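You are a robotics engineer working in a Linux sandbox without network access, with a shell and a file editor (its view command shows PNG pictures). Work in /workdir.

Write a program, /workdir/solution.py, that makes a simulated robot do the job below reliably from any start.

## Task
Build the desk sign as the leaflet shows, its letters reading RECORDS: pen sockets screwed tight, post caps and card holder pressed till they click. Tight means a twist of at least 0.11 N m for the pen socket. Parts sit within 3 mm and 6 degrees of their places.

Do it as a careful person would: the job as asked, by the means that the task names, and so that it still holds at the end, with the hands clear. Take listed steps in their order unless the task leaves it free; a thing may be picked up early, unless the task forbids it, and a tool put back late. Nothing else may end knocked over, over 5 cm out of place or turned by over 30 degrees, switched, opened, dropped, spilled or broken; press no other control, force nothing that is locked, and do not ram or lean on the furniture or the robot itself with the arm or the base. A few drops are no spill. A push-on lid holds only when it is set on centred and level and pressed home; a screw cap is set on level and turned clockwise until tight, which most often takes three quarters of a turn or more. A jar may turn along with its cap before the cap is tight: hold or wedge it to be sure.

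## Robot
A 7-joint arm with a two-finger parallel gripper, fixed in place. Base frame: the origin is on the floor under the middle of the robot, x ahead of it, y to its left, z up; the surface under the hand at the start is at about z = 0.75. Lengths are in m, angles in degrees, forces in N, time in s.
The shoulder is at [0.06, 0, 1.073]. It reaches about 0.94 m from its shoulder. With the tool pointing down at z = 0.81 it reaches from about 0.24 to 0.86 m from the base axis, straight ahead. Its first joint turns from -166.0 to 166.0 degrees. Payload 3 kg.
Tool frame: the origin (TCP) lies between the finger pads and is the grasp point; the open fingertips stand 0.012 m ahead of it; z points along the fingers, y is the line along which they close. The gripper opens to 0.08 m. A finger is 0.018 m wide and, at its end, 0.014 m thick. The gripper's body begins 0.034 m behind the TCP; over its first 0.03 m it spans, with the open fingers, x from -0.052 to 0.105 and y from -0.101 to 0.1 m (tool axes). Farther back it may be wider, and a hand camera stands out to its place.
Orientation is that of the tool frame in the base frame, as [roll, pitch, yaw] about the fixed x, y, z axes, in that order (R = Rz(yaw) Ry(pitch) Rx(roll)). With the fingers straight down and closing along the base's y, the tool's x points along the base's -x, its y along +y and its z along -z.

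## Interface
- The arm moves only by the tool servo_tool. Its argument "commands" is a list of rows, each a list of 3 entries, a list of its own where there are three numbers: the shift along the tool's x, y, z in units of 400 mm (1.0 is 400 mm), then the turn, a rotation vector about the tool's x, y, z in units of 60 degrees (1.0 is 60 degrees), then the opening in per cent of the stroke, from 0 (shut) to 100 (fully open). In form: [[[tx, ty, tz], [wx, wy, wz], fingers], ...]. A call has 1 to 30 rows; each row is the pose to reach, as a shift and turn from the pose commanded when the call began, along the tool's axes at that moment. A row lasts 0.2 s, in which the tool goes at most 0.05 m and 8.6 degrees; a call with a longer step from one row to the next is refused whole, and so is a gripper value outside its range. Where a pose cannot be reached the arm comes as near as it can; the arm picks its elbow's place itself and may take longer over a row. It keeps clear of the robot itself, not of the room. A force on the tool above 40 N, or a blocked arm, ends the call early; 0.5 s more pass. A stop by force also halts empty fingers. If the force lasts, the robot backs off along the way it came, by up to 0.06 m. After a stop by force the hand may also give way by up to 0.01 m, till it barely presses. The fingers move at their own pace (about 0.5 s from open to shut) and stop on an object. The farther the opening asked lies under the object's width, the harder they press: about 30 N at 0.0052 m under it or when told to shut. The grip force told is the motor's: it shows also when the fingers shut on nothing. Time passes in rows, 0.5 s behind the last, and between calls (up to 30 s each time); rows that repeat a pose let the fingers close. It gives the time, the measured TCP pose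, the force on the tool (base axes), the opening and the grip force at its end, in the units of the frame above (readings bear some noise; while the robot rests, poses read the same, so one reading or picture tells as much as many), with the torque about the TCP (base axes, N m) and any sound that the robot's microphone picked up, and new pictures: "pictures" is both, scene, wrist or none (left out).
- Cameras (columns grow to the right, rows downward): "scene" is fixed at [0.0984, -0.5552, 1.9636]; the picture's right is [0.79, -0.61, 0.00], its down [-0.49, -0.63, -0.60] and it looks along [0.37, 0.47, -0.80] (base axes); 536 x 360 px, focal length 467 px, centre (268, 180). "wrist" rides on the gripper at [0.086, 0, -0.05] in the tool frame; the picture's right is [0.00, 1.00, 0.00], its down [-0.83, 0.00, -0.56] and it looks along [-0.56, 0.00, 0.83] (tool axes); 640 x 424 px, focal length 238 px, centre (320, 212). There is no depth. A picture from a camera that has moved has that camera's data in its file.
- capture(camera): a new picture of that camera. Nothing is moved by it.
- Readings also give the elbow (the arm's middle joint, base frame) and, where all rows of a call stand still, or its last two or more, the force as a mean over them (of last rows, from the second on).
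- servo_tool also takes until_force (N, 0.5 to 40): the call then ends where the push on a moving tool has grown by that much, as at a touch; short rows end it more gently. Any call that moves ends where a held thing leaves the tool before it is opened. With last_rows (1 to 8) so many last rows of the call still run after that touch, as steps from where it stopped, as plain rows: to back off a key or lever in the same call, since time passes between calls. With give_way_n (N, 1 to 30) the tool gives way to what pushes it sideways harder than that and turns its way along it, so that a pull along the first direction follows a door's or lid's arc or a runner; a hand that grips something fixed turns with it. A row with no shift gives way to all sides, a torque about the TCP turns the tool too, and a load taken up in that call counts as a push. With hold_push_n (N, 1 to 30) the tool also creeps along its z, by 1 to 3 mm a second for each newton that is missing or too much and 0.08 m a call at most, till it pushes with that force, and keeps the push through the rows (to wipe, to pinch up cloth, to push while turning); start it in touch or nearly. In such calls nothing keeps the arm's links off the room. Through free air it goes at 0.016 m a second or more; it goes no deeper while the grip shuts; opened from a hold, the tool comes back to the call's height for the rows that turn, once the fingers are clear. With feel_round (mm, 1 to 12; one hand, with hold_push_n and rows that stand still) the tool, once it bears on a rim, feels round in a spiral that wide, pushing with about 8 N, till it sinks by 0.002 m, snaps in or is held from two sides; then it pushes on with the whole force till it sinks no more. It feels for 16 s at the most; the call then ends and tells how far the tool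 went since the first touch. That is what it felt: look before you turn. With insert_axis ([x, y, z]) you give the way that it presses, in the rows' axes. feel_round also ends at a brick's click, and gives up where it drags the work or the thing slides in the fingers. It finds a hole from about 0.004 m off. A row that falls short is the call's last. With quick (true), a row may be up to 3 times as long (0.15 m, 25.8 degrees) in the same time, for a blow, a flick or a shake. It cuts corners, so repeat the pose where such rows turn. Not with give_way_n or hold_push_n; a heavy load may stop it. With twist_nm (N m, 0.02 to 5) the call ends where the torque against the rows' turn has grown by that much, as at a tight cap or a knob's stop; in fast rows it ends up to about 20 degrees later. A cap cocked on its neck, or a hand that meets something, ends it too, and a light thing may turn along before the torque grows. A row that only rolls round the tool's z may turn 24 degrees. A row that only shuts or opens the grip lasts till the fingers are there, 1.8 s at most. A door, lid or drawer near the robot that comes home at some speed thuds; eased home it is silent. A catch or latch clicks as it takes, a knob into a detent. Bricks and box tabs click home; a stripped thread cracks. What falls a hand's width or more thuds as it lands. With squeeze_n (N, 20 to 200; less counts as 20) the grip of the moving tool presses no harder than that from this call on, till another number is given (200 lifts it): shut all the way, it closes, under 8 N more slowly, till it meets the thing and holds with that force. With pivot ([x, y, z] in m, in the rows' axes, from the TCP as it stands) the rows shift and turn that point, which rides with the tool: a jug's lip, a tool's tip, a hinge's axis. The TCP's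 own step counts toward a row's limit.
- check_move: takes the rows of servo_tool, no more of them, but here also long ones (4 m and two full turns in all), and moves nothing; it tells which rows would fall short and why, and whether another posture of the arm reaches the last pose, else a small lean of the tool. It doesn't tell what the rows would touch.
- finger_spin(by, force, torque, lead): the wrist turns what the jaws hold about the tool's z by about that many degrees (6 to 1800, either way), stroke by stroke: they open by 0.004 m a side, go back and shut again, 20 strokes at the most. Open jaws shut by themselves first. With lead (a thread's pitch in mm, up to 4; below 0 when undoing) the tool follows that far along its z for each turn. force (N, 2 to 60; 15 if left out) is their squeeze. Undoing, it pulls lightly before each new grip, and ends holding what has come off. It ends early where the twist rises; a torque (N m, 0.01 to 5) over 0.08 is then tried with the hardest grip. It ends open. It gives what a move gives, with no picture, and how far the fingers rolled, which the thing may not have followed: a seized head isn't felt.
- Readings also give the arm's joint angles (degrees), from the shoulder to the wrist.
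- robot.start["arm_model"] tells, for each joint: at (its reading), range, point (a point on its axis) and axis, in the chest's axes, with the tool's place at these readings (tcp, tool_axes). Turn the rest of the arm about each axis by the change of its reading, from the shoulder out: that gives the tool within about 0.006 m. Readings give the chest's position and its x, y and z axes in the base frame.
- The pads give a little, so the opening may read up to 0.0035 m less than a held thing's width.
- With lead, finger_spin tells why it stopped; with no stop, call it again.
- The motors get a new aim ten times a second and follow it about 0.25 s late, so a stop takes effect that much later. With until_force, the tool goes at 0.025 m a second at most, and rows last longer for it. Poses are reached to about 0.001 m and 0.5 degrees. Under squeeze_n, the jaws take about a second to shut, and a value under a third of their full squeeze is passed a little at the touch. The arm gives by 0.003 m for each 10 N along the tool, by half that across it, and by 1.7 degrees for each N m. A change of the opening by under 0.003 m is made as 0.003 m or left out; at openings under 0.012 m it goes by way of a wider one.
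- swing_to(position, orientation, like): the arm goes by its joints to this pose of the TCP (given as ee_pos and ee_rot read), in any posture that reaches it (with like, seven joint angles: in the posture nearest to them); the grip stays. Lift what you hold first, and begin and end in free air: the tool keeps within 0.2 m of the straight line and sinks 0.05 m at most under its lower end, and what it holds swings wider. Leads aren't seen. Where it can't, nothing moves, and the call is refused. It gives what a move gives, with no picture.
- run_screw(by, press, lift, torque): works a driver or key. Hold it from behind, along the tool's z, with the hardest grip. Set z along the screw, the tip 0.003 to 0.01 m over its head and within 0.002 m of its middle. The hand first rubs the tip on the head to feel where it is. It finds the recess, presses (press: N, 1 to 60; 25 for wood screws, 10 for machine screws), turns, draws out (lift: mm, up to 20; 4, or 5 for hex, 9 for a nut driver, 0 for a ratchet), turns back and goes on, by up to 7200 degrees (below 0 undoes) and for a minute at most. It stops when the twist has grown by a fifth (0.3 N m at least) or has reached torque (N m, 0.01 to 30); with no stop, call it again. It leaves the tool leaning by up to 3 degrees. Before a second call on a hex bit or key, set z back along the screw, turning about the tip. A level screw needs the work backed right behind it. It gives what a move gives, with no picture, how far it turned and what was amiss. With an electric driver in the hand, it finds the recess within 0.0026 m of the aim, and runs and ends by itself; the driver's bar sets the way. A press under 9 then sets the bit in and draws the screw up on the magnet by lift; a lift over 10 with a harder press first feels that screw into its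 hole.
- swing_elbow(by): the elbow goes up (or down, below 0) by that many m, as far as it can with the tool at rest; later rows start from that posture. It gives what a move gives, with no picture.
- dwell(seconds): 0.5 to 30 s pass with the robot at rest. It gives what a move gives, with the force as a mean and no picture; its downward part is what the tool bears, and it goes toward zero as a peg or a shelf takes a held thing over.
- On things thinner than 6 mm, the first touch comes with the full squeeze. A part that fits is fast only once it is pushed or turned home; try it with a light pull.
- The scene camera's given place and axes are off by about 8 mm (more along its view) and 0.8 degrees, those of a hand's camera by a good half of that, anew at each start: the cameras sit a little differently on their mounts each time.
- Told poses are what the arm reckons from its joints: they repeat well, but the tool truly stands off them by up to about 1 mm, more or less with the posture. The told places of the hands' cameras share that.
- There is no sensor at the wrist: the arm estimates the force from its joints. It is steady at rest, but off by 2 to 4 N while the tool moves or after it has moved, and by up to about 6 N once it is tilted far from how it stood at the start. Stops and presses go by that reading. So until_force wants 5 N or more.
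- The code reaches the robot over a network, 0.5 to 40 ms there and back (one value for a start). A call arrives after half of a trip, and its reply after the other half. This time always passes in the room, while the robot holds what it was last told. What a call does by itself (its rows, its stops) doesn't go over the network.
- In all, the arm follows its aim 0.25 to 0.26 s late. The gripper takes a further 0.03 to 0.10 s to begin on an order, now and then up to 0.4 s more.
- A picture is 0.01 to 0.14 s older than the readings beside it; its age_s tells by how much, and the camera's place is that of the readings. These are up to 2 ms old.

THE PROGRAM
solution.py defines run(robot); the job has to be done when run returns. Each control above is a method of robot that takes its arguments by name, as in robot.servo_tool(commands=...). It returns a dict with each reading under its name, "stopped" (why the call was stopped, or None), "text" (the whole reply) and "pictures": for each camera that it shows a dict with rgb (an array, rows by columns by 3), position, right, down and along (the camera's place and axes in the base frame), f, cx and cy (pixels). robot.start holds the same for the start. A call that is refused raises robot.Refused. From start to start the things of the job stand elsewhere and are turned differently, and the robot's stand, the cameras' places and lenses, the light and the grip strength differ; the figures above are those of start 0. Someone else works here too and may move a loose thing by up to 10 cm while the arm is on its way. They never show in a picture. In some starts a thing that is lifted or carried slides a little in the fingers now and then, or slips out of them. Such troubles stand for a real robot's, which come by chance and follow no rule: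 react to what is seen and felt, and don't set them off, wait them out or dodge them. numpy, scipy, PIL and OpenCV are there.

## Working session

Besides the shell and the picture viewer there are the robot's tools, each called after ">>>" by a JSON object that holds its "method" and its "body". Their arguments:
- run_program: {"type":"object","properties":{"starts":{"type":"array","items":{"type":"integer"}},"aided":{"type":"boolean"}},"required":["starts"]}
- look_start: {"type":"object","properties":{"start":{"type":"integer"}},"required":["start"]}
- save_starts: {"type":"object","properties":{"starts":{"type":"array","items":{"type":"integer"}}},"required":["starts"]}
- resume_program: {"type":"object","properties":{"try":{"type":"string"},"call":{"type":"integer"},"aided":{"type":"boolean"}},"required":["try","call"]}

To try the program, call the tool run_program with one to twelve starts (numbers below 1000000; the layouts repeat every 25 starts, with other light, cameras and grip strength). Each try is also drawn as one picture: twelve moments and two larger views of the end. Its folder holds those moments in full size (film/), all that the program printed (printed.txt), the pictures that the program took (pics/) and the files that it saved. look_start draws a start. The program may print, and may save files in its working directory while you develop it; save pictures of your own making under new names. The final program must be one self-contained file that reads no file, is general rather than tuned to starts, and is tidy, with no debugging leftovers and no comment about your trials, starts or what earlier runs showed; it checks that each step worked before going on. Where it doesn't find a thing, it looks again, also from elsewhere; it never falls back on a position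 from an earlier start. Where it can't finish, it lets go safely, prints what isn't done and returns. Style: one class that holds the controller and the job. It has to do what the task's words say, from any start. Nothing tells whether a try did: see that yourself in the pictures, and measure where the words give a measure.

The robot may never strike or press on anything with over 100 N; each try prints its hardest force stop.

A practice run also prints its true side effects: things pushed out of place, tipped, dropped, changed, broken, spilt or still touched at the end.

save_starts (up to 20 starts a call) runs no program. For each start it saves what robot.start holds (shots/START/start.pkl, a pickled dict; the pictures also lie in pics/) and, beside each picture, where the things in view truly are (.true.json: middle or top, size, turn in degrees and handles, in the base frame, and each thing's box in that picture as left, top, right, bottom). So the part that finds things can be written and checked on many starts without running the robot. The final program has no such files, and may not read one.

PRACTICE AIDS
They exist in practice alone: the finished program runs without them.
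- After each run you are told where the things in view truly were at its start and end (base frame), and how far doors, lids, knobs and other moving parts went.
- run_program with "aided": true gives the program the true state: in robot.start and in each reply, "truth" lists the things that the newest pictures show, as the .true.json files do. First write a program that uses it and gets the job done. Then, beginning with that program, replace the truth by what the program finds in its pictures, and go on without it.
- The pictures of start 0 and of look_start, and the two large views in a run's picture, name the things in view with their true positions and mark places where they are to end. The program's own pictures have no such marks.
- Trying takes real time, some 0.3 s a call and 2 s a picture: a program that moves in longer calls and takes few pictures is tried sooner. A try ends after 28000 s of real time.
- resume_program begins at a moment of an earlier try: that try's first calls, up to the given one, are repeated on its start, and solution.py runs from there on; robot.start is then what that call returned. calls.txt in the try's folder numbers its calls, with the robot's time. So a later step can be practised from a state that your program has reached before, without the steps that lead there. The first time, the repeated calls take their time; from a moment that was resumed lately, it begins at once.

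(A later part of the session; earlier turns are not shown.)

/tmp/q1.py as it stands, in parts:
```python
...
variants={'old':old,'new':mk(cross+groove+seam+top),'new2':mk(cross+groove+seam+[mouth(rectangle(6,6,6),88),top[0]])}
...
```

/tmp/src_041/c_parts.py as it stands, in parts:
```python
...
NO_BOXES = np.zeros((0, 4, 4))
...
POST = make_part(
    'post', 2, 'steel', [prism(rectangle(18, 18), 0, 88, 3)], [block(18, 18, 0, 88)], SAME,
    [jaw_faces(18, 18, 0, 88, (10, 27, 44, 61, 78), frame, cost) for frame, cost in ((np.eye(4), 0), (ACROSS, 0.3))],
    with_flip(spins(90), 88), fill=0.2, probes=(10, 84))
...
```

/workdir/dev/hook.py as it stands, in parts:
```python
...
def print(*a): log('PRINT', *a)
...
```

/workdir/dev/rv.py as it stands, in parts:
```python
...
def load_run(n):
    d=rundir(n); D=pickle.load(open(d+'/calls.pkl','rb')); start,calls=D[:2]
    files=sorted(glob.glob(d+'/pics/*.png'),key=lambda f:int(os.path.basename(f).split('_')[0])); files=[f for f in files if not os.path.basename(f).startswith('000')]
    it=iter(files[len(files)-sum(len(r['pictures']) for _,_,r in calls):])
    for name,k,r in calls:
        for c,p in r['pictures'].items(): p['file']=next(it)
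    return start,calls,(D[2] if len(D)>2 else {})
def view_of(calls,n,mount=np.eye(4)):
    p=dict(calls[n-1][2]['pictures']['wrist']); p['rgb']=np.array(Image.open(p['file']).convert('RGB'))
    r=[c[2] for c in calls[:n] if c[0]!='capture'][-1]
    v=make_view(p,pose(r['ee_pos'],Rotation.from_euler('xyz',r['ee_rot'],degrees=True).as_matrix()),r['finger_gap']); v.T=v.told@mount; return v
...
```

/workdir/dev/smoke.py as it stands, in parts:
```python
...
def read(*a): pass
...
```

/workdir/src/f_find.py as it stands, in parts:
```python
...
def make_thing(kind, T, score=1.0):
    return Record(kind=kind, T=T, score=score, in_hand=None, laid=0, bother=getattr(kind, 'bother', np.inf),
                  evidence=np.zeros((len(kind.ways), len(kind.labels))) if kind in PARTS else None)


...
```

```bash
cd /workdir && cat src/c_parts.py; cat dev/off.py; cat dev/rv.py | head -50
```

```text
# ---------------------------------------------------------------- the things
# Sizes are in mm. A thing's frame has its origin under its middle, z up and y to its back.

DESK = 0.75
NO_BOXES = np.zeros((0, 4, 4))
SAME = np.eye(4)[None]


def make_shape(edges, boxes, hides_itself=False, round=False, pivot=None, **more):
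    boxes = np.vstack(boxes)
    ends = corners(boxes)
    centre = (ends.min(0) + ends.max(0)) / 2
    return Record(edges=np.vstack(edges), boxes=boxes, hides_itself=hides_itself, round=round, centre=centre,
                  pivot=centre if pivot is None else pivot, size=np.ptp(ends, axis=0), **more)


PLINTH_TOP, TRAY_TOP = 24, 14
SLOTS = [(40 * k, -60) for k in range(-3, 4)]
STUDS = [(76, -6), (130, -6)]
POST_HOLES = [(-89.5, 58), (89.5, 58)]
POT_SEAT, HOLDER_SEAT, INKPOT_SEAT = (-126, -6), (-51, -6), (20, -6)

PLINTH = make_shape(
    [recess(rectangle(27, 17, *slot), 14, 22) for slot in SLOTS]
    + [recess(rectangle(19.4, 19.4, *hole), 8, 22) for hole in POST_HOLES]
    + [recess(outline, 16, 22) for outline in (
        circle(37, *POT_SEAT), rectangle(51, 31.2, *HOLDER_SEAT), rectangle(32, 25.1, *INKPOT_SEAT))]
    + [moved_edges(at(*stud), prism(circle(6.2), PLINTH_TOP, 32.3)[::2]) for stud in STUDS],
    [block(320, 160, 0, PLINTH_TOP)] + [block(6, 6, 0, 33, at(*stud)) for stud in STUDS])

LETTER_TRAY = make_shape([prism(rectangle(260, 240), 0, TRAY_TOP, 4)], [block(260, 240, 0, TRAY_TOP)])
FITTINGS_TRAY = make_shape(
    [LETTER_TRAY.edges, prism(rectangle(109, 29, -65, 85), TRAY_TOP, 32, 4),
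     prism(rectangle(109, 29, 70, 85), TRAY_TOP, 50, 4)],
    [LETTER_TRAY.boxes, block(110, 30, 0, 32, at(-65, 85)), block(110, 30, 0, 50, at(70, 85))], True)

SLOPE = turn('x', 52.5)
LEAFLET = make_shape(
    [moved_edges(SLOPE, edge_rows([*a, 4], [*b, 4], UP, UP, HOLLOW, -out, 4))
     for a, b, out, _ in sides(rectangle(425, 320, 0, 162))],
    [box((-214, 214), (0, 335), (-200, 5), SLOPE)], core=box((-170, 170), (0, 335), (-200, 5), SLOPE))

# Seen from the plinth: the desk, and the room that the hand leaves to what else stands on it.
SURROUNDINGS = np.vstack([
    box((-1500, 1500), (-500, 900), (-100, 0)), box((0, 400), (0, 470), (0, 100), at(494, -55, 0, -5)),
    box((-900, -520), (150, 420), (0, 90)), box((-900, 900), (360, 900), (0, 330))])


def spins(step):
    return np.array([turn('z', angle) for angle in range(0, 360, step)])


def with_flip(poses, height):
    """The poses, and the same with the part end over end."""
    return np.vstack([poses, poses @ at(z=height) @ turn('x', 180)])


def jaw_faces(width, breadth, low, high, heights, frame=np.eye(4), cost=0.0):
    """Two faces to grip, width apart along the frame's y; the heights are where on them."""
    return Record(width=width * MM, breadth=breadth, low=low, high=high, heights=heights, frame=frame, cost=cost)


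def make_part(name, count, colour, edges, boxes, twins, faces, ways=SAME, hides_itself=False, **more):
    """Twins are the turns that leave a part the same; ways are those that only keep its outline."""
    more = {'fill': 0.75, 'probes': (7,), 'squeeze': 200, 'bother': 6, 'wobble': 0.01, 'labels': ' ',
            'prints': [], 'tells': [], **more}
    return make_shape(edges, boxes, hides_itself, len(twins) > 4, name=name, count=count, colour=colour,
                      twins=twins, ways=ways, faces=faces, cache={}, **more)


ACROSS = turn('z', 90)
HOLDER_SECTION = [(-15, 0), (15, 0), (15, 34), (7, 34), (7, 12), (-7, 12), (-7, 34), (-15, 34)]

SOCKET = make_part(
    'pen socket', 2, 'brass', [prism(circle(22), 0, 48)], [drum(22, 0, 48)], spins(15),
    [jaw_faces(22, 8, 0, 48, (8, 16, 24, 32, 40)),
     jaw_faces(48, 16, -8, 8, (0,), at(z=24) @ turn('x', 90), 1.5)], with_flip(SAME, 48))
POST = make_part(
    'post', 2, 'steel', [prism(rectangle(18, 18), 0, 88, 3)], [block(18, 18, 0, 88)], SAME,
    [jaw_faces(18, 18, 0, 88, (10, 27, 44, 61, 78), frame, cost) for frame, cost in ((np.eye(4), 0), (ACROSS, 0.3))],
    with_flip(spins(90), 88), fill=0.2, probes=(10, 84))
PLATE = make_part(
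    'name plate', 1, 'teal', [prism(rectangle(172, 5), 0, 60, 4)], [block(172, 5, 0, 60)], spins(180),
    [jaw_faces(5, 130, 0, 60, (10, 30, 48), at(-21))], with_flip(SAME, 60), fill=0.3, probes=(7, 58), bother=np.inf)
CAP = make_part(
    'post cap', 2, 'brass', [prism(rectangle(25, 25), 0, 14)], [block(25, 25, 0, 14)], spins(90),
    [jaw_faces(25, 25, 0, 14, (7,))], with_flip(SAME, 14))
HOLDER = make_part(
    'card holder', 1, 'grey',
    [moved_edges(ACROSS @ turn('x', 90), prism(HOLDER_SECTION, -25, 25)),
     *(edge_rows([*a, 12], [*b, 12], out, out, HOLLOW) for a, b, out, _ in sides(rectangle(50, 30)))],
    [block(50, 30, 0, 12), box((-25, 25), (-15, -7), (0, 34)), box((-25, 25), (7, 15), (0, 34))], spins(180),
    [jaw_faces(30, 50, 0, 34, (10, 17, 24)), jaw_faces(50, 8, 0, 34, (10, 17, 24), ACROSS @ at(11), 0.5)],
    hides_itself=True)
INKPOT = make_part(
    'inkpot', 1, 'violet', [prism(rectangle(29, 22.3), 0, 37), prism(circle(21), 37, 53.5)],
    [block(30, 23, 0, 38), drum(21, 38, 54)], spins(180),
    [jaw_faces(23, 28, 0, 37, (12, 20, 28)), jaw_faces(30, 21, 0, 37, (12, 20, 28), ACROSS, 0.3)],
    hides_itself=True, fill=0.3)
POT = make_part(
    'clip pot', 1, 'orange', [prism(circle(35.7), 0, 34)], [drum(36, 0, 34)], spins(15),
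    [jaw_faces(36, 8, 0, 34, (10, 17, 24))], with_flip(SAME, 34))
PACK = make_part(
    'card pack', 1, 'mint', [prism(rectangle(88, 12), 0, 52, 3)], [block(88, 12, 0, 52)], spins(180),
    [jaw_faces(12, 88, 0, 52, (10, 26, 42)),
     jaw_faces(52, 12, -44, 44, (-32, 0, 32), at(z=26) @ turn('y', 90) @ ACROSS, 3.0)],
    with_flip(SAME, 52), squeeze=20, bother=20)
LETTER = make_part(
    'letter', 7, 'ivory', [prism(rectangle(25.8, 15.8), 0, 44)], [block(26, 16, 0, 44)], SAME,
    [jaw_faces(16, 26, 0, 44, (7, 14, 22, 30, 37)), jaw_faces(26, 16, 0, 44, (7, 14, 22, 30, 37), ACROSS, 0.3)],
    with_flip(spins(180), 44), probes=(7, 40))
PEN_EDGES = [barrel(2.5, 7.9, 1, 7.5, 0.25), barrel(10.8, 10.35, 14, 92), barrel(10.35, 7.9, 94, 131),
             mouth(circle(7.4), 131.5),
             *(edge_rows([*a, z], [*b, z], out, out, HOLLOW)
               for a, b, out, _ in list(sides(circle(11)))[::2] for z in (60, 64.3))]
RED_PEN, BLUE_PEN = (make_part(
    f'{colour} pen', 1, colour, PEN_EDGES, [drum(10, 0, 132)], spins(15), [jaw_faces(10, 8, 0, 132, (66, 92, 112))],
    with_flip(SAME, 132), bother=np.inf, wobble=3, pivot=33 * MM * UP)
    for colour in ('red', 'blue'))
PARTS = [PLATE, PACK, RED_PEN, BLUE_PEN, POST, INKPOT, POT, SOCKET, CAP, HOLDER, LETTER]

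# Where the trays have seats for parts: the tray, the part and its pose in the tray.
BERTHS = ([(0, LETTER, at(x, -85, 8)) for x in (-90, -30, 30, 90)] + [(0, LETTER, at(x, -20, 8)) for x in (-60, 0, 60)]
          + [(0, POST, at(x, 48, 8)) for x in (-95, -40)]
          + [(0, PLATE, at(0, 100, 8)), (1, PACK, at(-65, 85, 18))]
          + [(1, pen, at(x, 85, 18)) for x in (39, 99) for pen in (RED_PEN, BLUE_PEN)])
"""exec this for offline work on a run: thaw(run, call) gives the builder's state."""
_n=__name__; __name__='x'
exec(open('dev/rv.py').read())
for _f in ['\n'.join(open(f).read() for f in sorted(glob.glob('src/[h-z]_*.py'))), open('dev/hook.py').read()]: exec(_f)
del print; __name__=_n
def thaw(X,n):
    B=Dev.__new__(Dev); vars(B).update(Unpick(io.BytesIO(X['states'][n])).load()); B.robot=Record(calls=[]); B.clicked=False; vars(B).pop('haze',0); vars(B).setdefault('drawn',{}); B.slack=0
    for t in B.things+B.fixtures: t.bother=getattr(t.kind,'bother',np.inf); t.felt=False; vars(t).setdefault('laid',0); vars(t).setdefault('gripped',t.in_hand); vars(t).setdefault('lay',t.T)
    vars(B).setdefault('failed',[]); vars(B).setdefault('chance',np.random.default_rng(0))
    B.tried=Counter(B.tried)
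    return B
"""rv.py RUN [half=mm] N N ... : the pictures of those calls, cut round the fitted thing, with the fit drawn."""
import sys,pickle,glob,os
for f in sorted(glob.glob('src/[a-g]_*.py')): exec(compile(open(f).read(),f,'exec'))
from PIL import Image
KIND={k.name:k for k in PARTS}
def rundir(n): 
    g=glob.glob(f'runs/{n}*' if '_' not in n else f'runs/{n}'); return g[0]
def load_run(n):
    d=rundir(n); D=pickle.load(open(d+'/calls.pkl','rb')); start,calls=D[:2]
    files=sorted(glob.glob(d+'/pics/*.png'),key=lambda f:int(os.path.basename(f).split('_')[0])); files=[f for f in files if not os.path.basename(f).startswith('000')]
    it=iter(files[len(files)-sum(len(r['pictures']) for _,_,r in calls):])
    for name,k,r in calls:
        for c,p in r['pictures'].items(): p['file']=next(it)
    return start,calls,(D[2] if len(D)>2 else {})
def view_of(calls,n,mount=np.eye(4)):
    p=dict(calls[n-1][2]['pictures']['wrist']); p['rgb']=np.array(Image.open(p['file']).convert('RGB'))
    r=[c[2] for c in calls[:n] if c[0]!='capture'][-1]
    v=make_view(p,pose(r['ee_pos'],Rotation.from_euler('xyz',r['ee_rot'],degrees=True).as_matrix()),r['finger_gap']); v.T=v.told@mount; return v
def crop(v,X,half,size=320,gam=.8):
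    c=project(v,np.array(X)); d=norm(np.array(X)-v.T[:3,3]); h=half*MM*v.f/d; s=size/2/h
    M=np.array([[-s,0,size/2+s*c[0]],[0,-s,size/2+s*c[1]]])
    im=cv2.warpAffine(v.rgb,M,(size,size),flags=cv2.INTER_CUBIC).clip(0,255)
    return (255*(im/255)**gam).astype(np.uint8),M
def dots(im,M,sh,T,v,col=(255,0,255),blockers=NO_BOXES):
    for p in edges_in_view(sh,T,v,blockers).pixels: cv2.circle(im,tuple(np.round(M@[*p,1]).astype(int).tolist()),1 if len(im)>330 else 0,col,-1)
def sheet(ims,cols,out='v/a.png'):
    ims=list(ims)
    while len(ims)%cols: ims.append(np.zeros_like(ims[0]))
    Image.fromarray(np.vstack([np.hstack(ims[k:k+cols]) for k in range(0,len(ims),cols)])).save(out)
if __name__=='__main__':
    start,calls,X=load_run(sys.argv[1]); a=sys.argv[2:]; o=dict(x.split('=') for x in a if '=' in x); ims=[]
    size=int(o.get('size',320))
    for n in [int(x) for x in a if '=' not in x]:
        n=next(k for k in range(n,len(calls)+1) if 'wrist' in calls[k-1][2]['pictures'])
        v=view_of(calls,n,X.get('mount',np.eye(4))); tr=[t for t in X.get('trace',[]) if t[0]==n]
        if o.get('full'): im=np.ascontiguousarray(v.rgb[::-1,::-1]); M=np.array([[-1,0,639],[0,-1,423.]])
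        else: im,M=crop(v,place(tr[0][2],KIND[tr[0][1]].centre) if tr and tr[0][1] in KIND else v.tool[:3,3],float(o.get('half',50)),size)
        for _,name,T in tr*int(o.get('dots',1)): dots(im,M,KIND.get(name,PLINTH),T,v,(255,0,255) if name in KIND else (0,255,0))
        cv2.putText(im,str(n),(2,12),0,.45,(0,255,255)); ims.append(im)
    sheet(ims,min(len(ims),int(o.get('cols',2 if o.get('full') else 1280//size))))
```

```bash
cd /workdir && cat > /tmp/q2.py <<'E'
import sys; sys.argv=['x']
src=open('/tmp/q1.py').read().split("if __name__")[0]
exec(src)
import collections
for run in sorted(os.listdir('runs')):
    if not run.startswith('041'): continue
    start,calls,X=load_run(run); out=[]
    for n,name,T in X['trace']:
        if name!='post' or calls[n-1][0]!='capture': continue
        v=view_of(calls,n,X['mount']); r=[]
        for k in ('old','new'):
            POST.tells=variants[k]; th=make_thing(POST,T); read(th,v,NO_BOXES); e=th.evidence[:,0]
            r.append(e[0]-e[1:].max())
        out.append('%d:%.1f/%.1f'%(n,*r))
    print(run,' '.join(out))
E
OMP_NUM_THREADS=1 python /tmp/q2.py
```

```text
041_start134 239:1.9/2.4 242:1.7/1.1 250:1.9/0.4 252:1.7/0.5 258:1.4/2.7 261:1.8/2.5 264:1.7/1.2 271:1.0/0.8 277:1.2/2.4 290:-0.3/-0.2 290:0.6/1.6 310:0.2/1.4 340:0.0/1.1
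041_start135 217:1.9/2.8 220:1.7/0.9 227:1.1/0.5 233:1.4/2.4 236:1.9/2.4 239:1.6/0.9 247:0.9/0.1 253:1.4/2.1 266:-0.6/-1.0 266:0.8/1.6 285:0.8/1.6 304:0.6/0.6
041_start138 208:1.8/3.0 211:2.0/1.2 217:1.1/1.6 225:1.4/2.6 228:2.0/3.0 231:2.0/2.0 239:1.3/1.6 248:1.3/2.3 260:-0.2/-0.1 260:0.6/1.3 279:0.4/0.4 300:0.5/0.9
041_start143 194:1.4/1.8 197:1.7/1.0 214:0.9/2.0 217:-1.1/-0.7 223:1.4/1.6 229:1.0/1.8 232:1.4/2.3 235:1.3/1.6 242:0.5/0.3 248:0.9/2.0 275:-0.7/-0.8 275:0.7/1.6 277:-0.6/-0.9 277:0.6/1.6 297:0.4/0.6 328:-0.1/-0.3
041_start144 262:1.2/2.7 265:-1.0/-0.2 272:1.8/1.1 278:1.3/2.3 281:1.7/2.6 284:1.6/0.7 292:1.0/0.4 298:1.0/1.4 310:-0.6/-1.0 310:0.7/1.5 329:0.1/1.2 348:-0.4/0.3
041_start145 183:1.4/2.8 186:-0.9/0.4 193:1.8/1.5 199:1.5/2.6 202:1.9/3.1 205:2.4/1.8 213:1.4/1.7 219:1.3/2.1 231:-0.8/-1.1 231:0.7/1.9 251:1.0/2.3 270:0.2/1.0
041_start146 214:1.7/2.7 217:1.2/0.6 223:1.7/0.3 226:1.0/0.2 232:1.3/2.5 235:1.9/2.6 238:1.5/0.8 246:1.2/0.4 252:1.0/1.9 265:-0.2/-0.2 265:0.5/1.5 288:0.1/1.1 307:-0.2/0.8
041_start147 201:1.6/2.7 204:-1.0/-0.2 211:1.4/1.3 219:1.0/1.7 222:1.6/2.3 225:1.1/1.0 233:0.8/-0.1 239:1.2/1.5 253:-1.0/-1.5 253:0.6/1.7 271:0.6/0.6 307:-0.1/0.9 309:0.1/1.2
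041_start148 197:1.7/2.8 200:-0.1/0.3 207:2.0/1.3 213:1.5/2.3 216:1.9/2.5 219:2.1/0.9 227:1.4/1.8 233:1.2/2.0 246:-0.7/-1.1 246:0.5/1.4 266:1.1/2.1 285:0.8/2.3 287:0.5/1.7
041_start149 200:1.8/2.5 203:1.5/0.7 209:1.1/0.8 215:1.4/2.4 218:2.0/2.9 221:2.0/0.8 229:1.1/0.4 235:1.2/1.5 249:-1.2/-1.7 249:0.5/1.7 268:0.5/1.8 289:0.7/0.9
041_start151 203:1.9/2.5 206:-1.1/-0.6 212:1.7/0.5 218:1.3/2.3 221:1.6/2.6 224:0.7/0.5 232:0.8/0.2 238:0.6/0.9 251:-1.0/-1.4 251:0.5/1.7 271:0.5/1.4 292:0.3/1.4
041_start152 209:1.2/2.5 212:-1.0/-0.3 218:1.6/1.5 224:1.4/2.3 227:1.7/2.4 230:2.1/1.3 248:0.0/-1.4 251:0.4/-1.8 257:-0.9/-1.6 262:0.2/-1.8 266:0.2/-0.7 269:-0.0/-0.7 288:0.0/0.5 291:0.2/1.1 293:-0.0/1.0 296:0.0/1.5 302:0.0/0.4 307:-0.0/-0.0 310:0.3/1.7 313:0.3/1.3 321:0.1/1.3 326:0.2/1.4 331:0.5/2.4 334:-0.1/0.8 343:0.0/0.9 349:0.5/2.4 363:-0.7/-1.0 363:0.5/1.8 384:0.4/1.5 417:0.7/1.0
```

```bash
cd /workdir && python dev/rv.py 041_start152 half=60 size=420 cols=3 dots=0 248 251 262 269 288 296 && python - <<'E'
exec(open('dev/off.py').read())
start,calls,X=load_run('041_start152')
for n,name,T in X['trace']:
    if name=='post' and 240<n<350: print(n,calls[n-1][0],T[:3,3].round(3),'x',T[:3,0].round(2),'z',T[:3,2].round(2))
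E
grep -n "" runs/041_start152/log.txt | sed -n 1,60p | cut -c1-170
```

```text
248 capture [0.661 0.038 0.783] x [-0.  0.  1.] z [ 0.55 -0.84  0.  ]
251 capture [0.661 0.038 0.783] x [-0.  0.  1.] z [ 0.55 -0.84  0.  ]
257 capture [ 0.475 -0.067  0.769] x [0.01 0.05 1.  ] z [-0.26 -0.96  0.05]
262 capture [ 0.475 -0.067  0.759] x [0. 0. 1.] z [-0.26 -0.97  0.  ]
266 capture [ 0.475 -0.065  0.759] x [0. 0. 1.] z [-0.26 -0.97  0.  ]
269 capture [ 0.475 -0.065  0.759] x [0. 0. 1.] z [-0.26 -0.97  0.  ]
288 capture [0.458 0.279 0.759] x [-0.  0. -1.] z [-0.58 -0.82 -0.  ]
291 capture [0.457 0.278 0.759] x [-0. -0. -1.] z [-0.58 -0.82  0.  ]
293 capture [0.457 0.278 0.759] x [-0. -0. -1.] z [-0.58 -0.82  0.  ]
296 capture [0.457 0.278 0.759] x [-0. -0. -1.] z [-0.58 -0.82  0.  ]
302 capture [ 0.487 -0.152  0.773] x [ 0.   -0.01 -1.  ] z [-0.5  -0.87  0.  ]
307 capture [ 0.486 -0.151  0.759] x [-0. -0. -1.] z [-0.5  -0.87  0.  ]
310 capture [ 0.486 -0.151  0.759] x [-0. -0. -1.] z [-0.5  -0.87  0.  ]
313 capture [ 0.482 -0.149  0.759] x [ 0.  0. -1.] z [-0.46 -0.89 -0.  ]
321 capture [0.463 0.251 0.762] x [ 0.5  -0.87 -0.  ] z [-0.02 -0.01  1.  ]
326 capture [0.46 0.25 0.75] x [ 0.53 -0.85  0.  ] z [-0.  0.  1.]
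331 capture [0.458 0.251 0.75 ] x [ 0.49 -0.87  0.  ] z [-0.  0.  1.]
334 capture [0.458 0.252 0.75 ] x [ 0.5  -0.86  0.  ] z [-0.  0.  1.]
343 capture [ 0.702 -0.237  0.789] x [-0.    1.    0.02] z [-0.   -0.02  1.  ]
349 capture [ 0.701 -0.238  0.758] x [ 0.  1. -0.] z [0. 0. 1.]
1:SURVEY #50 plinth [ 0.6438 -0.1481  0.75  ] -89.6 d pack:0.82 letter:0.80 letter:0.79 letter:0.75 letter:0.73 letter:0.71 ue pen:0.71 letter:0.71 post:0.69 post:0.67 ed
2:STEP #50 0 pen socket  
3:   refit #53 pen socket 0.60 (291.7 148.9 10.9 | 90.0 0.0 114.1) [0.6 0.7 0.0 | 0.0 -0.0 -0.1] [ 0.4 -0.7]
4:  SLIDE #53 tray (319.8 -10.8 -0.0 | -0.0 0.0 2.6) by [   0. -120.    0.] tool (319.8 -10.8 26.0 | 180.0 -0.0 -75.4) cost 22.0
5:     #57 servo_ until_for=5 z 26.2 F [0.5, 0.8, 2.9] gap 80.0 row 19: touch 
6:     #58 servo_ hold_push=22 z 26.2 F [-7.7, 7.5, 22.4] gap 80.0  
7:     #59 servo_ hold_push=22 z 26.1 F [11.1, -1.5, 19.4] gap 79.1  
8:   follow #63 tray 0.64 [0.8 1.8 -0.0 | 0.0 0.0 1.4]
9:STEP #63 0 pen socket  
10:  TAKE #63 pen socket   (291.7 148.9 10.9 | 90.0 0.0 114.1) tool (297.4 148.2 22.1 | 164.5 14.5 -159.9) open 28 cost 15.8 aside cpu 36
11:   refit #66 pen socket 0.66 (291.3 149.7 10.9 | 90.0 0.0 113.5) [-0.3 0.6 0.0 | 0.0 -0.0 -0.6] [ 0.8 -1.4]
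12:     #68 servo_ until_for=9 z 22.2 F [0.4, -0.8, 1.2] gap 35.6  
13:   refit #69 pen socket 0.54 (291.5 150.1 10.9 | 90.0 0.0 113.1) [0.3 0.3 -0.0 | 0.0 0.0 -0.4] [ 0.8 -2.1]
14:     #74 servo_ until_for=9 z 37.3 F [1.4, -1.7, 1.0] gap 22.2  
15:   hold #75 0.55 [-0.1 0.2 -0.4 | -0.0 0.8 -0.2]
16:     #76 servo_ until_for=9 z 27.2 F [1.3, 0.5, 0.2] gap 22.2  
17:     #77 servo_ until_for=6 z 22.3 F [1.3, -0.5, 1.7] gap 22.1 row 12: touch 
18:   refit #80 pen socket 0.59 (16.2 -174.0 10.9 | 90.0 15.0 73.9) [-0.7 -0.4 0.0 | -0.0 -0.0 -0.7] [ 1.1 -3.6]
19:STEP #80 0 pen socket  
20:  TAKE #80 pen socket   (16.2 -174.0 10.9 | 90.0 15.0 73.9) tool (52.7 -184.6 21.3 | 180.0 30.0 -16.1) open 28 cost 6.9 aside cpu 37
21:   refit #85 pen socket 0.64 (15.3 -173.8 10.9 | 90.0 15.0 73.5) [-0.9 0.1 0.0 | -0.0 -0.0 -0.4] [ 1.2 -4.3]
22:     #87 servo_ until_for=9 z 20.4 F [1.5, -0.4, -1.2] gap 36.1  
23:   refit #88 pen socket 0.74 (15.8 -172.4 10.9 | 90.0 15.0 71.6) [0.2 0.7 0.0 | -0.0 -0.0 -1.9] [ 1.2 -4.8]
24:     #93 servo_ until_for=9 z 52.9 F [1.4, -0.6, -0.5] gap 21.4  
25:   hold #94 0.80 [-0.2 -0.3 -0.4 | 0.1 0.2 0.2]
26:     #95 servo_ until_for=9 z 43.8 F [1.4, -1.5, 0.8] gap 21.4  
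27:     #96 servo_ until_for=6 z 39.4 F [1.1, -2.1, 2.2] gap 21.4 row 11: touch 
28:   refit #99 pen socket 0.81 (119.7 -180.6 0.0 | -0.0 0.0 59.6) [-0.4 -0.5 0.0 | -0.0 0.0 0.0] [ 2. -6.]
29:STEP #99 0 pen socket  
30:  TAKE #99 pen socket   (119.7 -180.6 0.0 | -0.0 0.0 59.6) tool (119.7 -180.6 32.0 | 180.0 0.0 59.6) open 28 cost 0.4 home cpu 37
31:   refit #102 pen socket 0.69 (119.5 -180.1 0.0 | -0.0 0.0 59.6) [-0.2 0.5 -0.0 | -0.0 0.0 0.0] [ 2.7 -6.3]
32:     #104 servo_ until_for=9 z 32.1 F [0.3, 0.2, 2.0] gap 36.2  
33:   refit #105 pen socket 0.66 (119.9 -179.7 -0.0 | -0.0 0.0 59.6) [0.4 0.4 -0.0 | -0.0 0.0 0.0] [ 3.2 -6.8]
34:  OVER #107
35:     #111 servo_ until_for=9 z 78.7 F [1.6, -0.3, 0.7] gap 21.8  
36:   hold #112 0.84 [-0.0 -0.1 0.1 | -0.1 -0.9 0.0]
37:   follow #112 plinth 0.56 [0.1 0.0 -0.0 | 0.0 -0.0 0.0]
38:   seat [-0.1 -0.1 0.0 | -0.0 -0.0 0.0]
39:     #115 servo_ until_for=7 z 60.7 F [1.2, 0.1, 1.6] gap 21.8 row 7: touch 
40:   inserted #115 [-0.4 0.1 4.4 | -0.0 0.1 0.4]
41:     #117 servo_ hold_push=3 z 60.7 F [1.9, 2.0, 1.8] gap 21.8  
42:     #118 finger by=1080 force=15 torque=0.16 lead=1.25 z 60.3 F [1.8, 0.4, -1.2] gap 34.9  {'fingers rolled': 950.0, 'strokes': 6}
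43:     #119 finger by=1080 force=15 torque=0.16 lead=1.25 z 60.3 F [2.2, -0.5, 1.1] gap 34.7 the twist at the wrist rose to the torque asked for {'fingers rolled': 466.0
44:   follow #122 plinth 0.76 [0.6 -0.9 -0.0 | -0.0 -0.0 -0.2]
45:STEP #122 1 pen socket  
46:   refit #125 pen socket 0.75 (341.6 -62.3 24.9 | -90.0 -0.0 153.7) [-0.5 0.9 -0.0 | 0.0 -0.0 0.4] [ 0.6 -0.2]
47:  TAKE #125 clip pot None (406.3 -175.1 14.0 | -0.0 0.0 91.0) tool (406.3 -175.1 31.0 | -180.0 0.0 -179.0) open 42 cost 3.0 aside cpu 39
48:   refit #128 clip pot 0.87 (405.9 -173.8 14.0 | -0.0 0.0 91.0) [-0.4 1.3 -0.0 | 0.0 -0.0 -0.0] [2.4 0. ]
49:     #130 servo_ until_for=9 z 31.9 F [1.5, -0.4, 1.2] gap 47.0  
50:   refit #131 clip pot 0.75 (405.7 -174.0 14.0 | -0.0 0.0 91.0) [-0.3 -0.2 0.0 | 0.0 -0.0 0.0] [2.5 0. ]
51:     #136 servo_ until_for=9 z 32.3 F [2.5, -0.5, 2.2] gap 34.6  
52:   hold #137 0.83 [-0.0 -0.1 0.0 | -0.1 -0.2 -0.0]
53:     #138 servo_ until_for=9 z 24.0 F [1.6, -1.1, 1.0] gap 34.6  
54:     #139 servo_ until_for=6 z 17.8 F [1.1, 1.8, 1.4] gap 34.6 row 14: touch 
55:   refit #142 clip pot 0.94 (120.0 -179.5 -0.0 | -0.0 0.0 59.6) [-0.0 -0.0 0.0 | -0.0 -0.0 0.0] [2.7 0. ]
56:STEP #142 1 pen socket  
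57:  TAKE #142 pen socket   (341.6 -62.3 24.9 | -90.0 0.0 153.7) tool (326.7 -99.5 36.5 | 165.0 0.0 -116.3) open 28 cost 14.5 aside cpu 39
58:   refit #145 pen socket 0.61 (341.9 -62.2 24.9 | -90.0 0.0 153.2) [0.0 0.1 -0.0 | 0.0 -0.0 -0.5] [ 1.2 -0.6]
59:     #147 servo_ until_for=9 z 36.3 F [1.4, -0.7, 0.8] gap 30.5  
60:   refit #148 pen socket 0.49 (342.1 -62.1 24.9 | -90.0 0.0 152.9) [0.1 0.2 -0.0 | 0.0 -0.0 -0.3] [ 1.5 -1.1]
```

View /workdir/v/a.png

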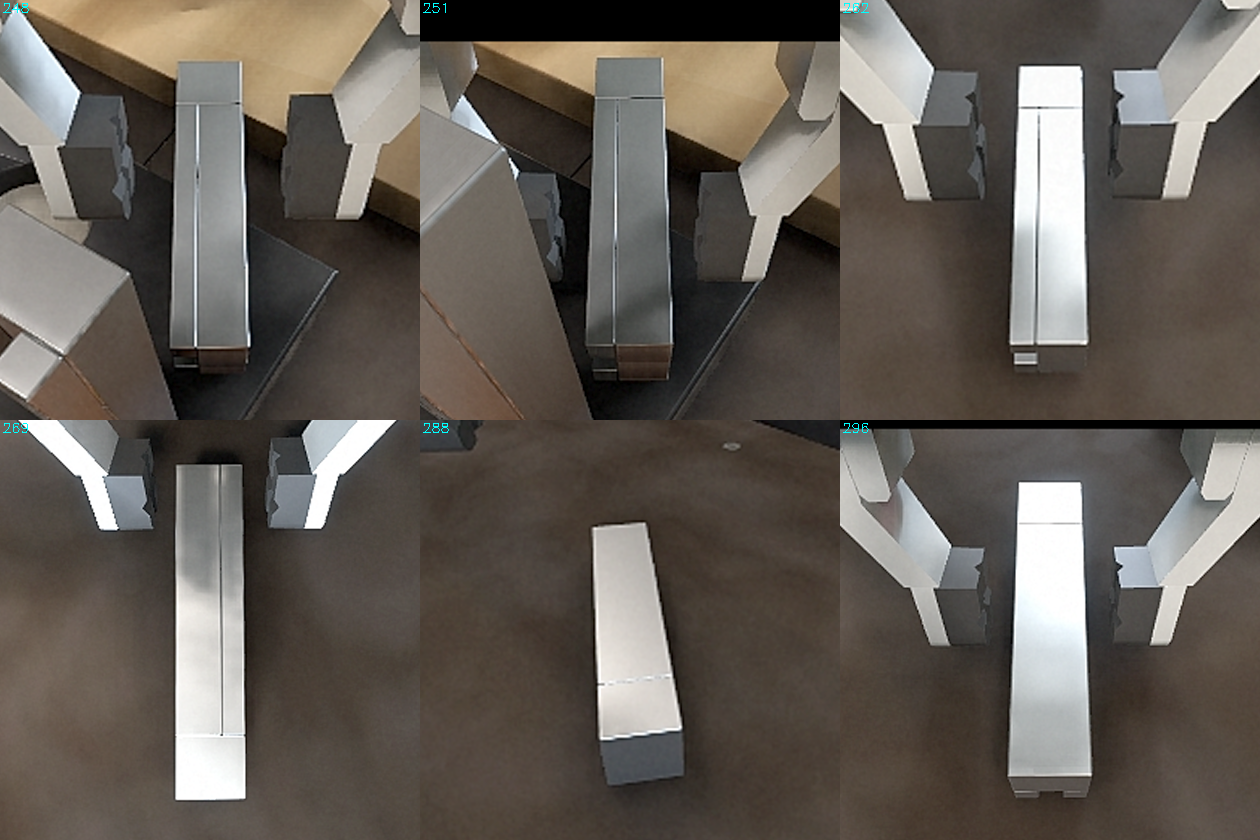

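```bash
cd /workdir && cat src/b_shapes.py | sed -n 1,75p; grep -n "STEP\|DROP\|TAKE\|SLIDE\|!!\|trouble" runs/043_start154/log.txt | tail -60 | cut -c1-210
```

```text
# ---------------------------------------------------------------- shapes
# A shape is a set of edge points (for pictures) and of boxes (for hiding and for clearance).
# An edge row holds: point, direction, the two faces' normals, the least and the most of those
# faces that look at the camera while the edge shows, and the side on which it is brighter.

SHARP, OUTLINE, HOLLOW = (1, 2), (1, 1), (2, 2)


def edge_rows(a, b, first, second, rule, bright=(0, 0, 0), step=2.0):
    a, b = np.array(a, float), np.array(b, float)
    length = norm(b - a)
    step = step if length < 4.5 else min(step, length / 10)
    count = max(1, int((length - 1.0) / step))
    share = 0.5 + (np.arange(count) - (count - 1) / 2) * step / length
    rest = np.r_[(b - a) / length, first, second, rule, bright]
    return np.c_[(a + share[:, None] * (b - a)) * MM, np.tile(rest, (count, 1))]


def sides(outline):
    """For an anticlockwise outline: each side's ends, its normal and that of the side before."""
    outline = np.array(outline, float)
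    run = unit(np.roll(outline, -1, 0) - outline)
    out = np.c_[run[:, 1], -run[:, 0], np.zeros(len(run))]
    return zip(outline, np.roll(outline, -1, 0), out, np.roll(out, 1, 0))


def rectangle(w, d, x=0.0, y=0.0):
    return [(x + i * w / 2, y + j * d / 2) for i, j in ((-1, -1), (1, -1), (1, 1), (-1, 1))]


def circle(d, x=0.0, y=0.0):
    a = np.arange(32) * np.pi / 16
    return np.c_[x + d / 2 * np.cos(a), y + d / 2 * np.sin(a)]


def prism(outline, low, high, step=2.0):
    upright = OUTLINE if len(outline) > 16 else SHARP
    return np.vstack([rows for a, b, out, before in sides(outline) for rows in (
        edge_rows([*a, high], [*b, high], out, UP, SHARP, step=step),
        edge_rows([*a, low], [*b, low], out, -UP, SHARP, step=step),
        edge_rows([*a, low], [*a, high], out, before, upright, step=step))])


def barrel(lower, upper, low, high, step=4.0):
    """The outline of a round stretch that goes from the lower diameter to the upper."""
    return np.vstack([edge_rows([*a * lower, low], [*a * upper, high], out, before, OUTLINE, step=step)
                      for a, _, out, before in sides(circle(1))])


def mouth(outline, z, facing=UP):
    """The rim of a hole."""
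    return np.vstack([edge_rows([*a, z], [*b, z], facing, facing, HOLLOW)
                      for a, b, _, _ in sides(outline)])


def recess(outline, floor, rim):
    """The border of a recess's pale floor, as it shows from steeply enough above."""
    rows = []
    for a, b, out, _ in sides(outline):
        slope = (rim - floor) / np.ptp(np.array(outline) @ out[:2])
        rows += [edge_rows([*a, floor], [*b, floor], -out, UP + slope * out, HOLLOW, -out, 2.5),
                 edge_rows([*a, rim], [*b, rim], -out, UP - slope * out, OUTLINE, -out, 2.5)]
    return np.vstack(rows)


def moved_edges(T, rows):
    rows = rows.copy()
    rows[:, :3] = place(T, rows[:, :3])
    for k in (3, 6, 9, 14):
        rows[:, k:k + 3] = rows[:, k:k + 3] @ T[:3, :3].T
    return rows


def box(x, y, z, frame=np.eye(4)):
271:  TAKE #513 clip pot   (256.9 -0.5 14.0 | -0.0 -0.0 89.8) tool (256.9 -0.5 42.0 | -180.0 -0.0 -60.2) open 42 cost 0.6 home cpu 83
285:STEP #533 10 card pack  
286:  TAKE #533 card pack   (256.9 99.8 17.9 | -0.0 -0.0 -1.8) tool (256.9 99.8 59.9 | -180.0 -15.0 178.2) open 18 cost 0.9 home cpu 84
292:PRINT DROP card pack
293:STEP #546 10 card pack  
301:  TAKE #560 card pack   (256.1 101.3 17.9 | 0.0 -0.0 -1.8) tool (256.1 101.3 59.9 | 180.0 -15.0 178.2) open 18 cost 0.9 home cpu 85
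316:STEP #579 11 letter R
317:  TAKE #579 letter R (-269.0 -15.7 6.3 | 1.0 -1.2 -11.8) tool (-269.9 -16.1 43.3 | -178.8 1.0 -101.8) open 32 cost 0.6 home cpu 86
331:STEP #598 12 letter E
332:  TAKE #598 letter E (-328.7 -3.6 8.0 | -0.0 0.0 -11.4) tool (-328.7 -3.6 45.0 | 180.0 0.0 -11.4) open 22 cost 2.7 home cpu 87
339:PRINT DROP letter
340:STEP #611 12 letter E
346:  TAKE #619 letter E (-328.0 -3.5 8.0 | -0.0 0.0 -11.8) tool (-328.0 -3.5 45.0 | 180.0 0.0 -11.8) open 22 cost 2.7 home cpu 88
360:STEP #638 13 letter C
361:  TAKE #638 letter C (-253.6 -85.1 6.6 | 0.9 -0.9 -13.6) tool (-254.4 -85.6 47.6 | -179.1 -0.9 -13.6) open 22 cost 1.3 home cpu 88
368:PRINT DROP letter
369:STEP #650 13 letter C
377:  TAKE #666 letter C (-281.9 -127.6 26.9 | 117.3 -90.0 -174.3) tool (-299.9 -99.8 38.5 | 180.0 15.0 122.9) open 22 cost 8.6 aside cpu 91
386:STEP #685 13 letter C
387:  TAKE #685 letter C (-402.5 -188.1 -0.0 | 0.0 0.0 -105.6) tool (-402.5 -188.1 41.0 | 180.0 -0.0 74.4) open 22 cost 1.3 home cpu 91
401:STEP #705 14 letter O
402:  TAKE #705 letter O (-431.1 -48.6 6.2 | -1.2 0.5 -13.4) tool (-430.5 -47.8 51.2 | 178.8 0.5 -13.4) open 22 cost 1.1 home cpu 92
416:STEP #726 15 letter R
417:  TAKE #726 letter R (-280.0 149.3 -0.0 | 0.0 -0.0 -49.1) tool (-280.0 149.3 30.0 | -180.0 0.0 -139.1) open 32 cost 4.2 aside cpu 92
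426:STEP #745 15 letter R
427:  TAKE #745 letter R (-399.7 -179.1 0.0 | 0.0 -0.0 -46.0) tool (-399.7 -179.1 37.0 | 180.0 0.0 134.0) open 22 cost 0.9 home cpu 93
441:STEP #767 16 letter D
442:  TAKE #767 letter D (-387.1 9.7 6.2 | 0.3 -0.3 -12.4) tool (-387.4 9.5 43.2 | -179.7 -0.3 -12.4) open 22 cost 2.7 home cpu 93
456:STEP #786 17 letter S
458:  TAKE #789 letter S (-313.0 -71.9 8.0 | -0.0 0.0 -10.7) tool (-313.0 -71.9 45.0 | 180.0 0.0 -10.7) open 22 cost 2.7 home cpu 94
465:STEP #800 17 letter S
471:  TAKE #808 letter S (-314.0 -73.2 8.0 | -0.0 0.0 -12.6) tool (-314.0 -73.2 45.0 | 180.0 0.0 -12.6) open 22 cost 4.7 home cpu 95
478:PRINT DROP letter
479:STEP #821 17 letter S
487:  TAKE #835 letter S (-241.9 -83.7 21.9 | 90.0 -0.0 -22.1) tool (-247.2 -96.7 29.9 | -180.0 -0.0 -112.1) open 32 cost 14.4 aside cpu 128
496:STEP #853 17 letter S
497:  TAKE #853 letter S (-381.2 -191.1 8.0 | 90.0 0.0 -120.2) tool (-412.3 -173.0 18.4 | 180.0 30.0 149.8) open 32 cost 10.2 aside cpu 129
504:STEP #864 17 letter S
513:  TAKE #878 letter S (-410.5 -183.0 8.0 | 90.0 0.0 -136.0) tool (-435.5 -157.1 18.4 | 180.0 30.0 134.0) open 32 cost 10.2 aside cpu 131
522:STEP #893 17 letter S
523:  TAKE #893 letter S (-400.4 -179.6 -0.0 | -0.0 0.0 149.4) tool (-403.1 -178.0 41.6 | -180.0 -15.0 -30.6) open 22 cost 2.0 home cpu 131
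531:STEP #905 17 letter S
537:  TAKE #912 letter S (-488.3 -126.2 8.0 | -90.0 -0.0 -123.3) tool (-469.9 -138.2 16.0 | -180.0 0.0 146.7) open 32 cost 14.1 aside cpu 157
553:STEP #947 18 red pen  
554:  TAKE #947 red pen None (421.8 93.1 18.0 | 0.0 -1.5 -2.1) tool (419.1 93.2 122.0 | 180.0 1.5 177.9) open 16 cost 0.7 home cpu 159
571:STEP #970 18 red pen  
573:  TAKE #970 red pen None (75.3 -7.2 38.2 | -0.1 5.7 -0.3) tool (85.7 -7.0 141.6 | -179.9 -5.7 179.7) open 16 cost 0.7 home cpu 161
590:STEP #991 18 red pen  
592:  TAKE #991 red pen None (76.2 -7.6 38.1 | -0.6 3.7 -0.4) tool (82.9 -6.6 141.8 | 179.6 -3.7 -165.3) open 16 cost 0.7 home cpu 162
609:STEP #1013 19 blue pen  
610:  TAKE #1013 blue pen None (362.0 95.6 18.0 | 0.0 -1.5 -2.1) tool (359.3 95.7 121.9 | -180.0 -1.5 -2.1) open 16 cost 0.7 home cpu 164
617:PRINT DROP blue pen
618:STEP #1026 19 blue pen  
624:  SLIDE #1035 tray (318.6 12.5 -0.0 | 0.0 -0.0 -2.1) by [  -0. -170.   -0.] tool (318.5 12.5 26.0 | 180.0 0.0 179.8) cost 25.8
629:STEP #1047 19 blue pen  
630:  TAKE #1047 blue pen None (283.4 -42.7 18.9 | 90.0 0.0 -112.1) tool (183.7 1.1 30.1 | 164.5 14.5 -26.1) open 16 cost 26.4 aside cpu 176
634:STEP #1053 19 blue pen  
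640:  TAKE #1061 blue pen None (258.3 -69.3 18.9 | 90.0 0.0 -143.1) tool (191.6 24.5 30.1 | 164.5 -14.5 -49.1) open 16 cost 24.2 home cpu 182
669:  SLIDE #1099 tray (328.6 -91.2 -0.1 | 0.0 -0.0 -7.6) by [-10. 104.   0.] tool (310.4 -227.9 15.9 | -180.0 -15.0 -97.6) cost 7.4
675:  SLIDE #1110 tray (333.9 4.0 -0.1 | 0.0 -0.0 -7.4) by [-15.   9.   0.] tool (316.2 -132.9 15.9 | -180.0 -15.0 -97.4) cost 6.6
```

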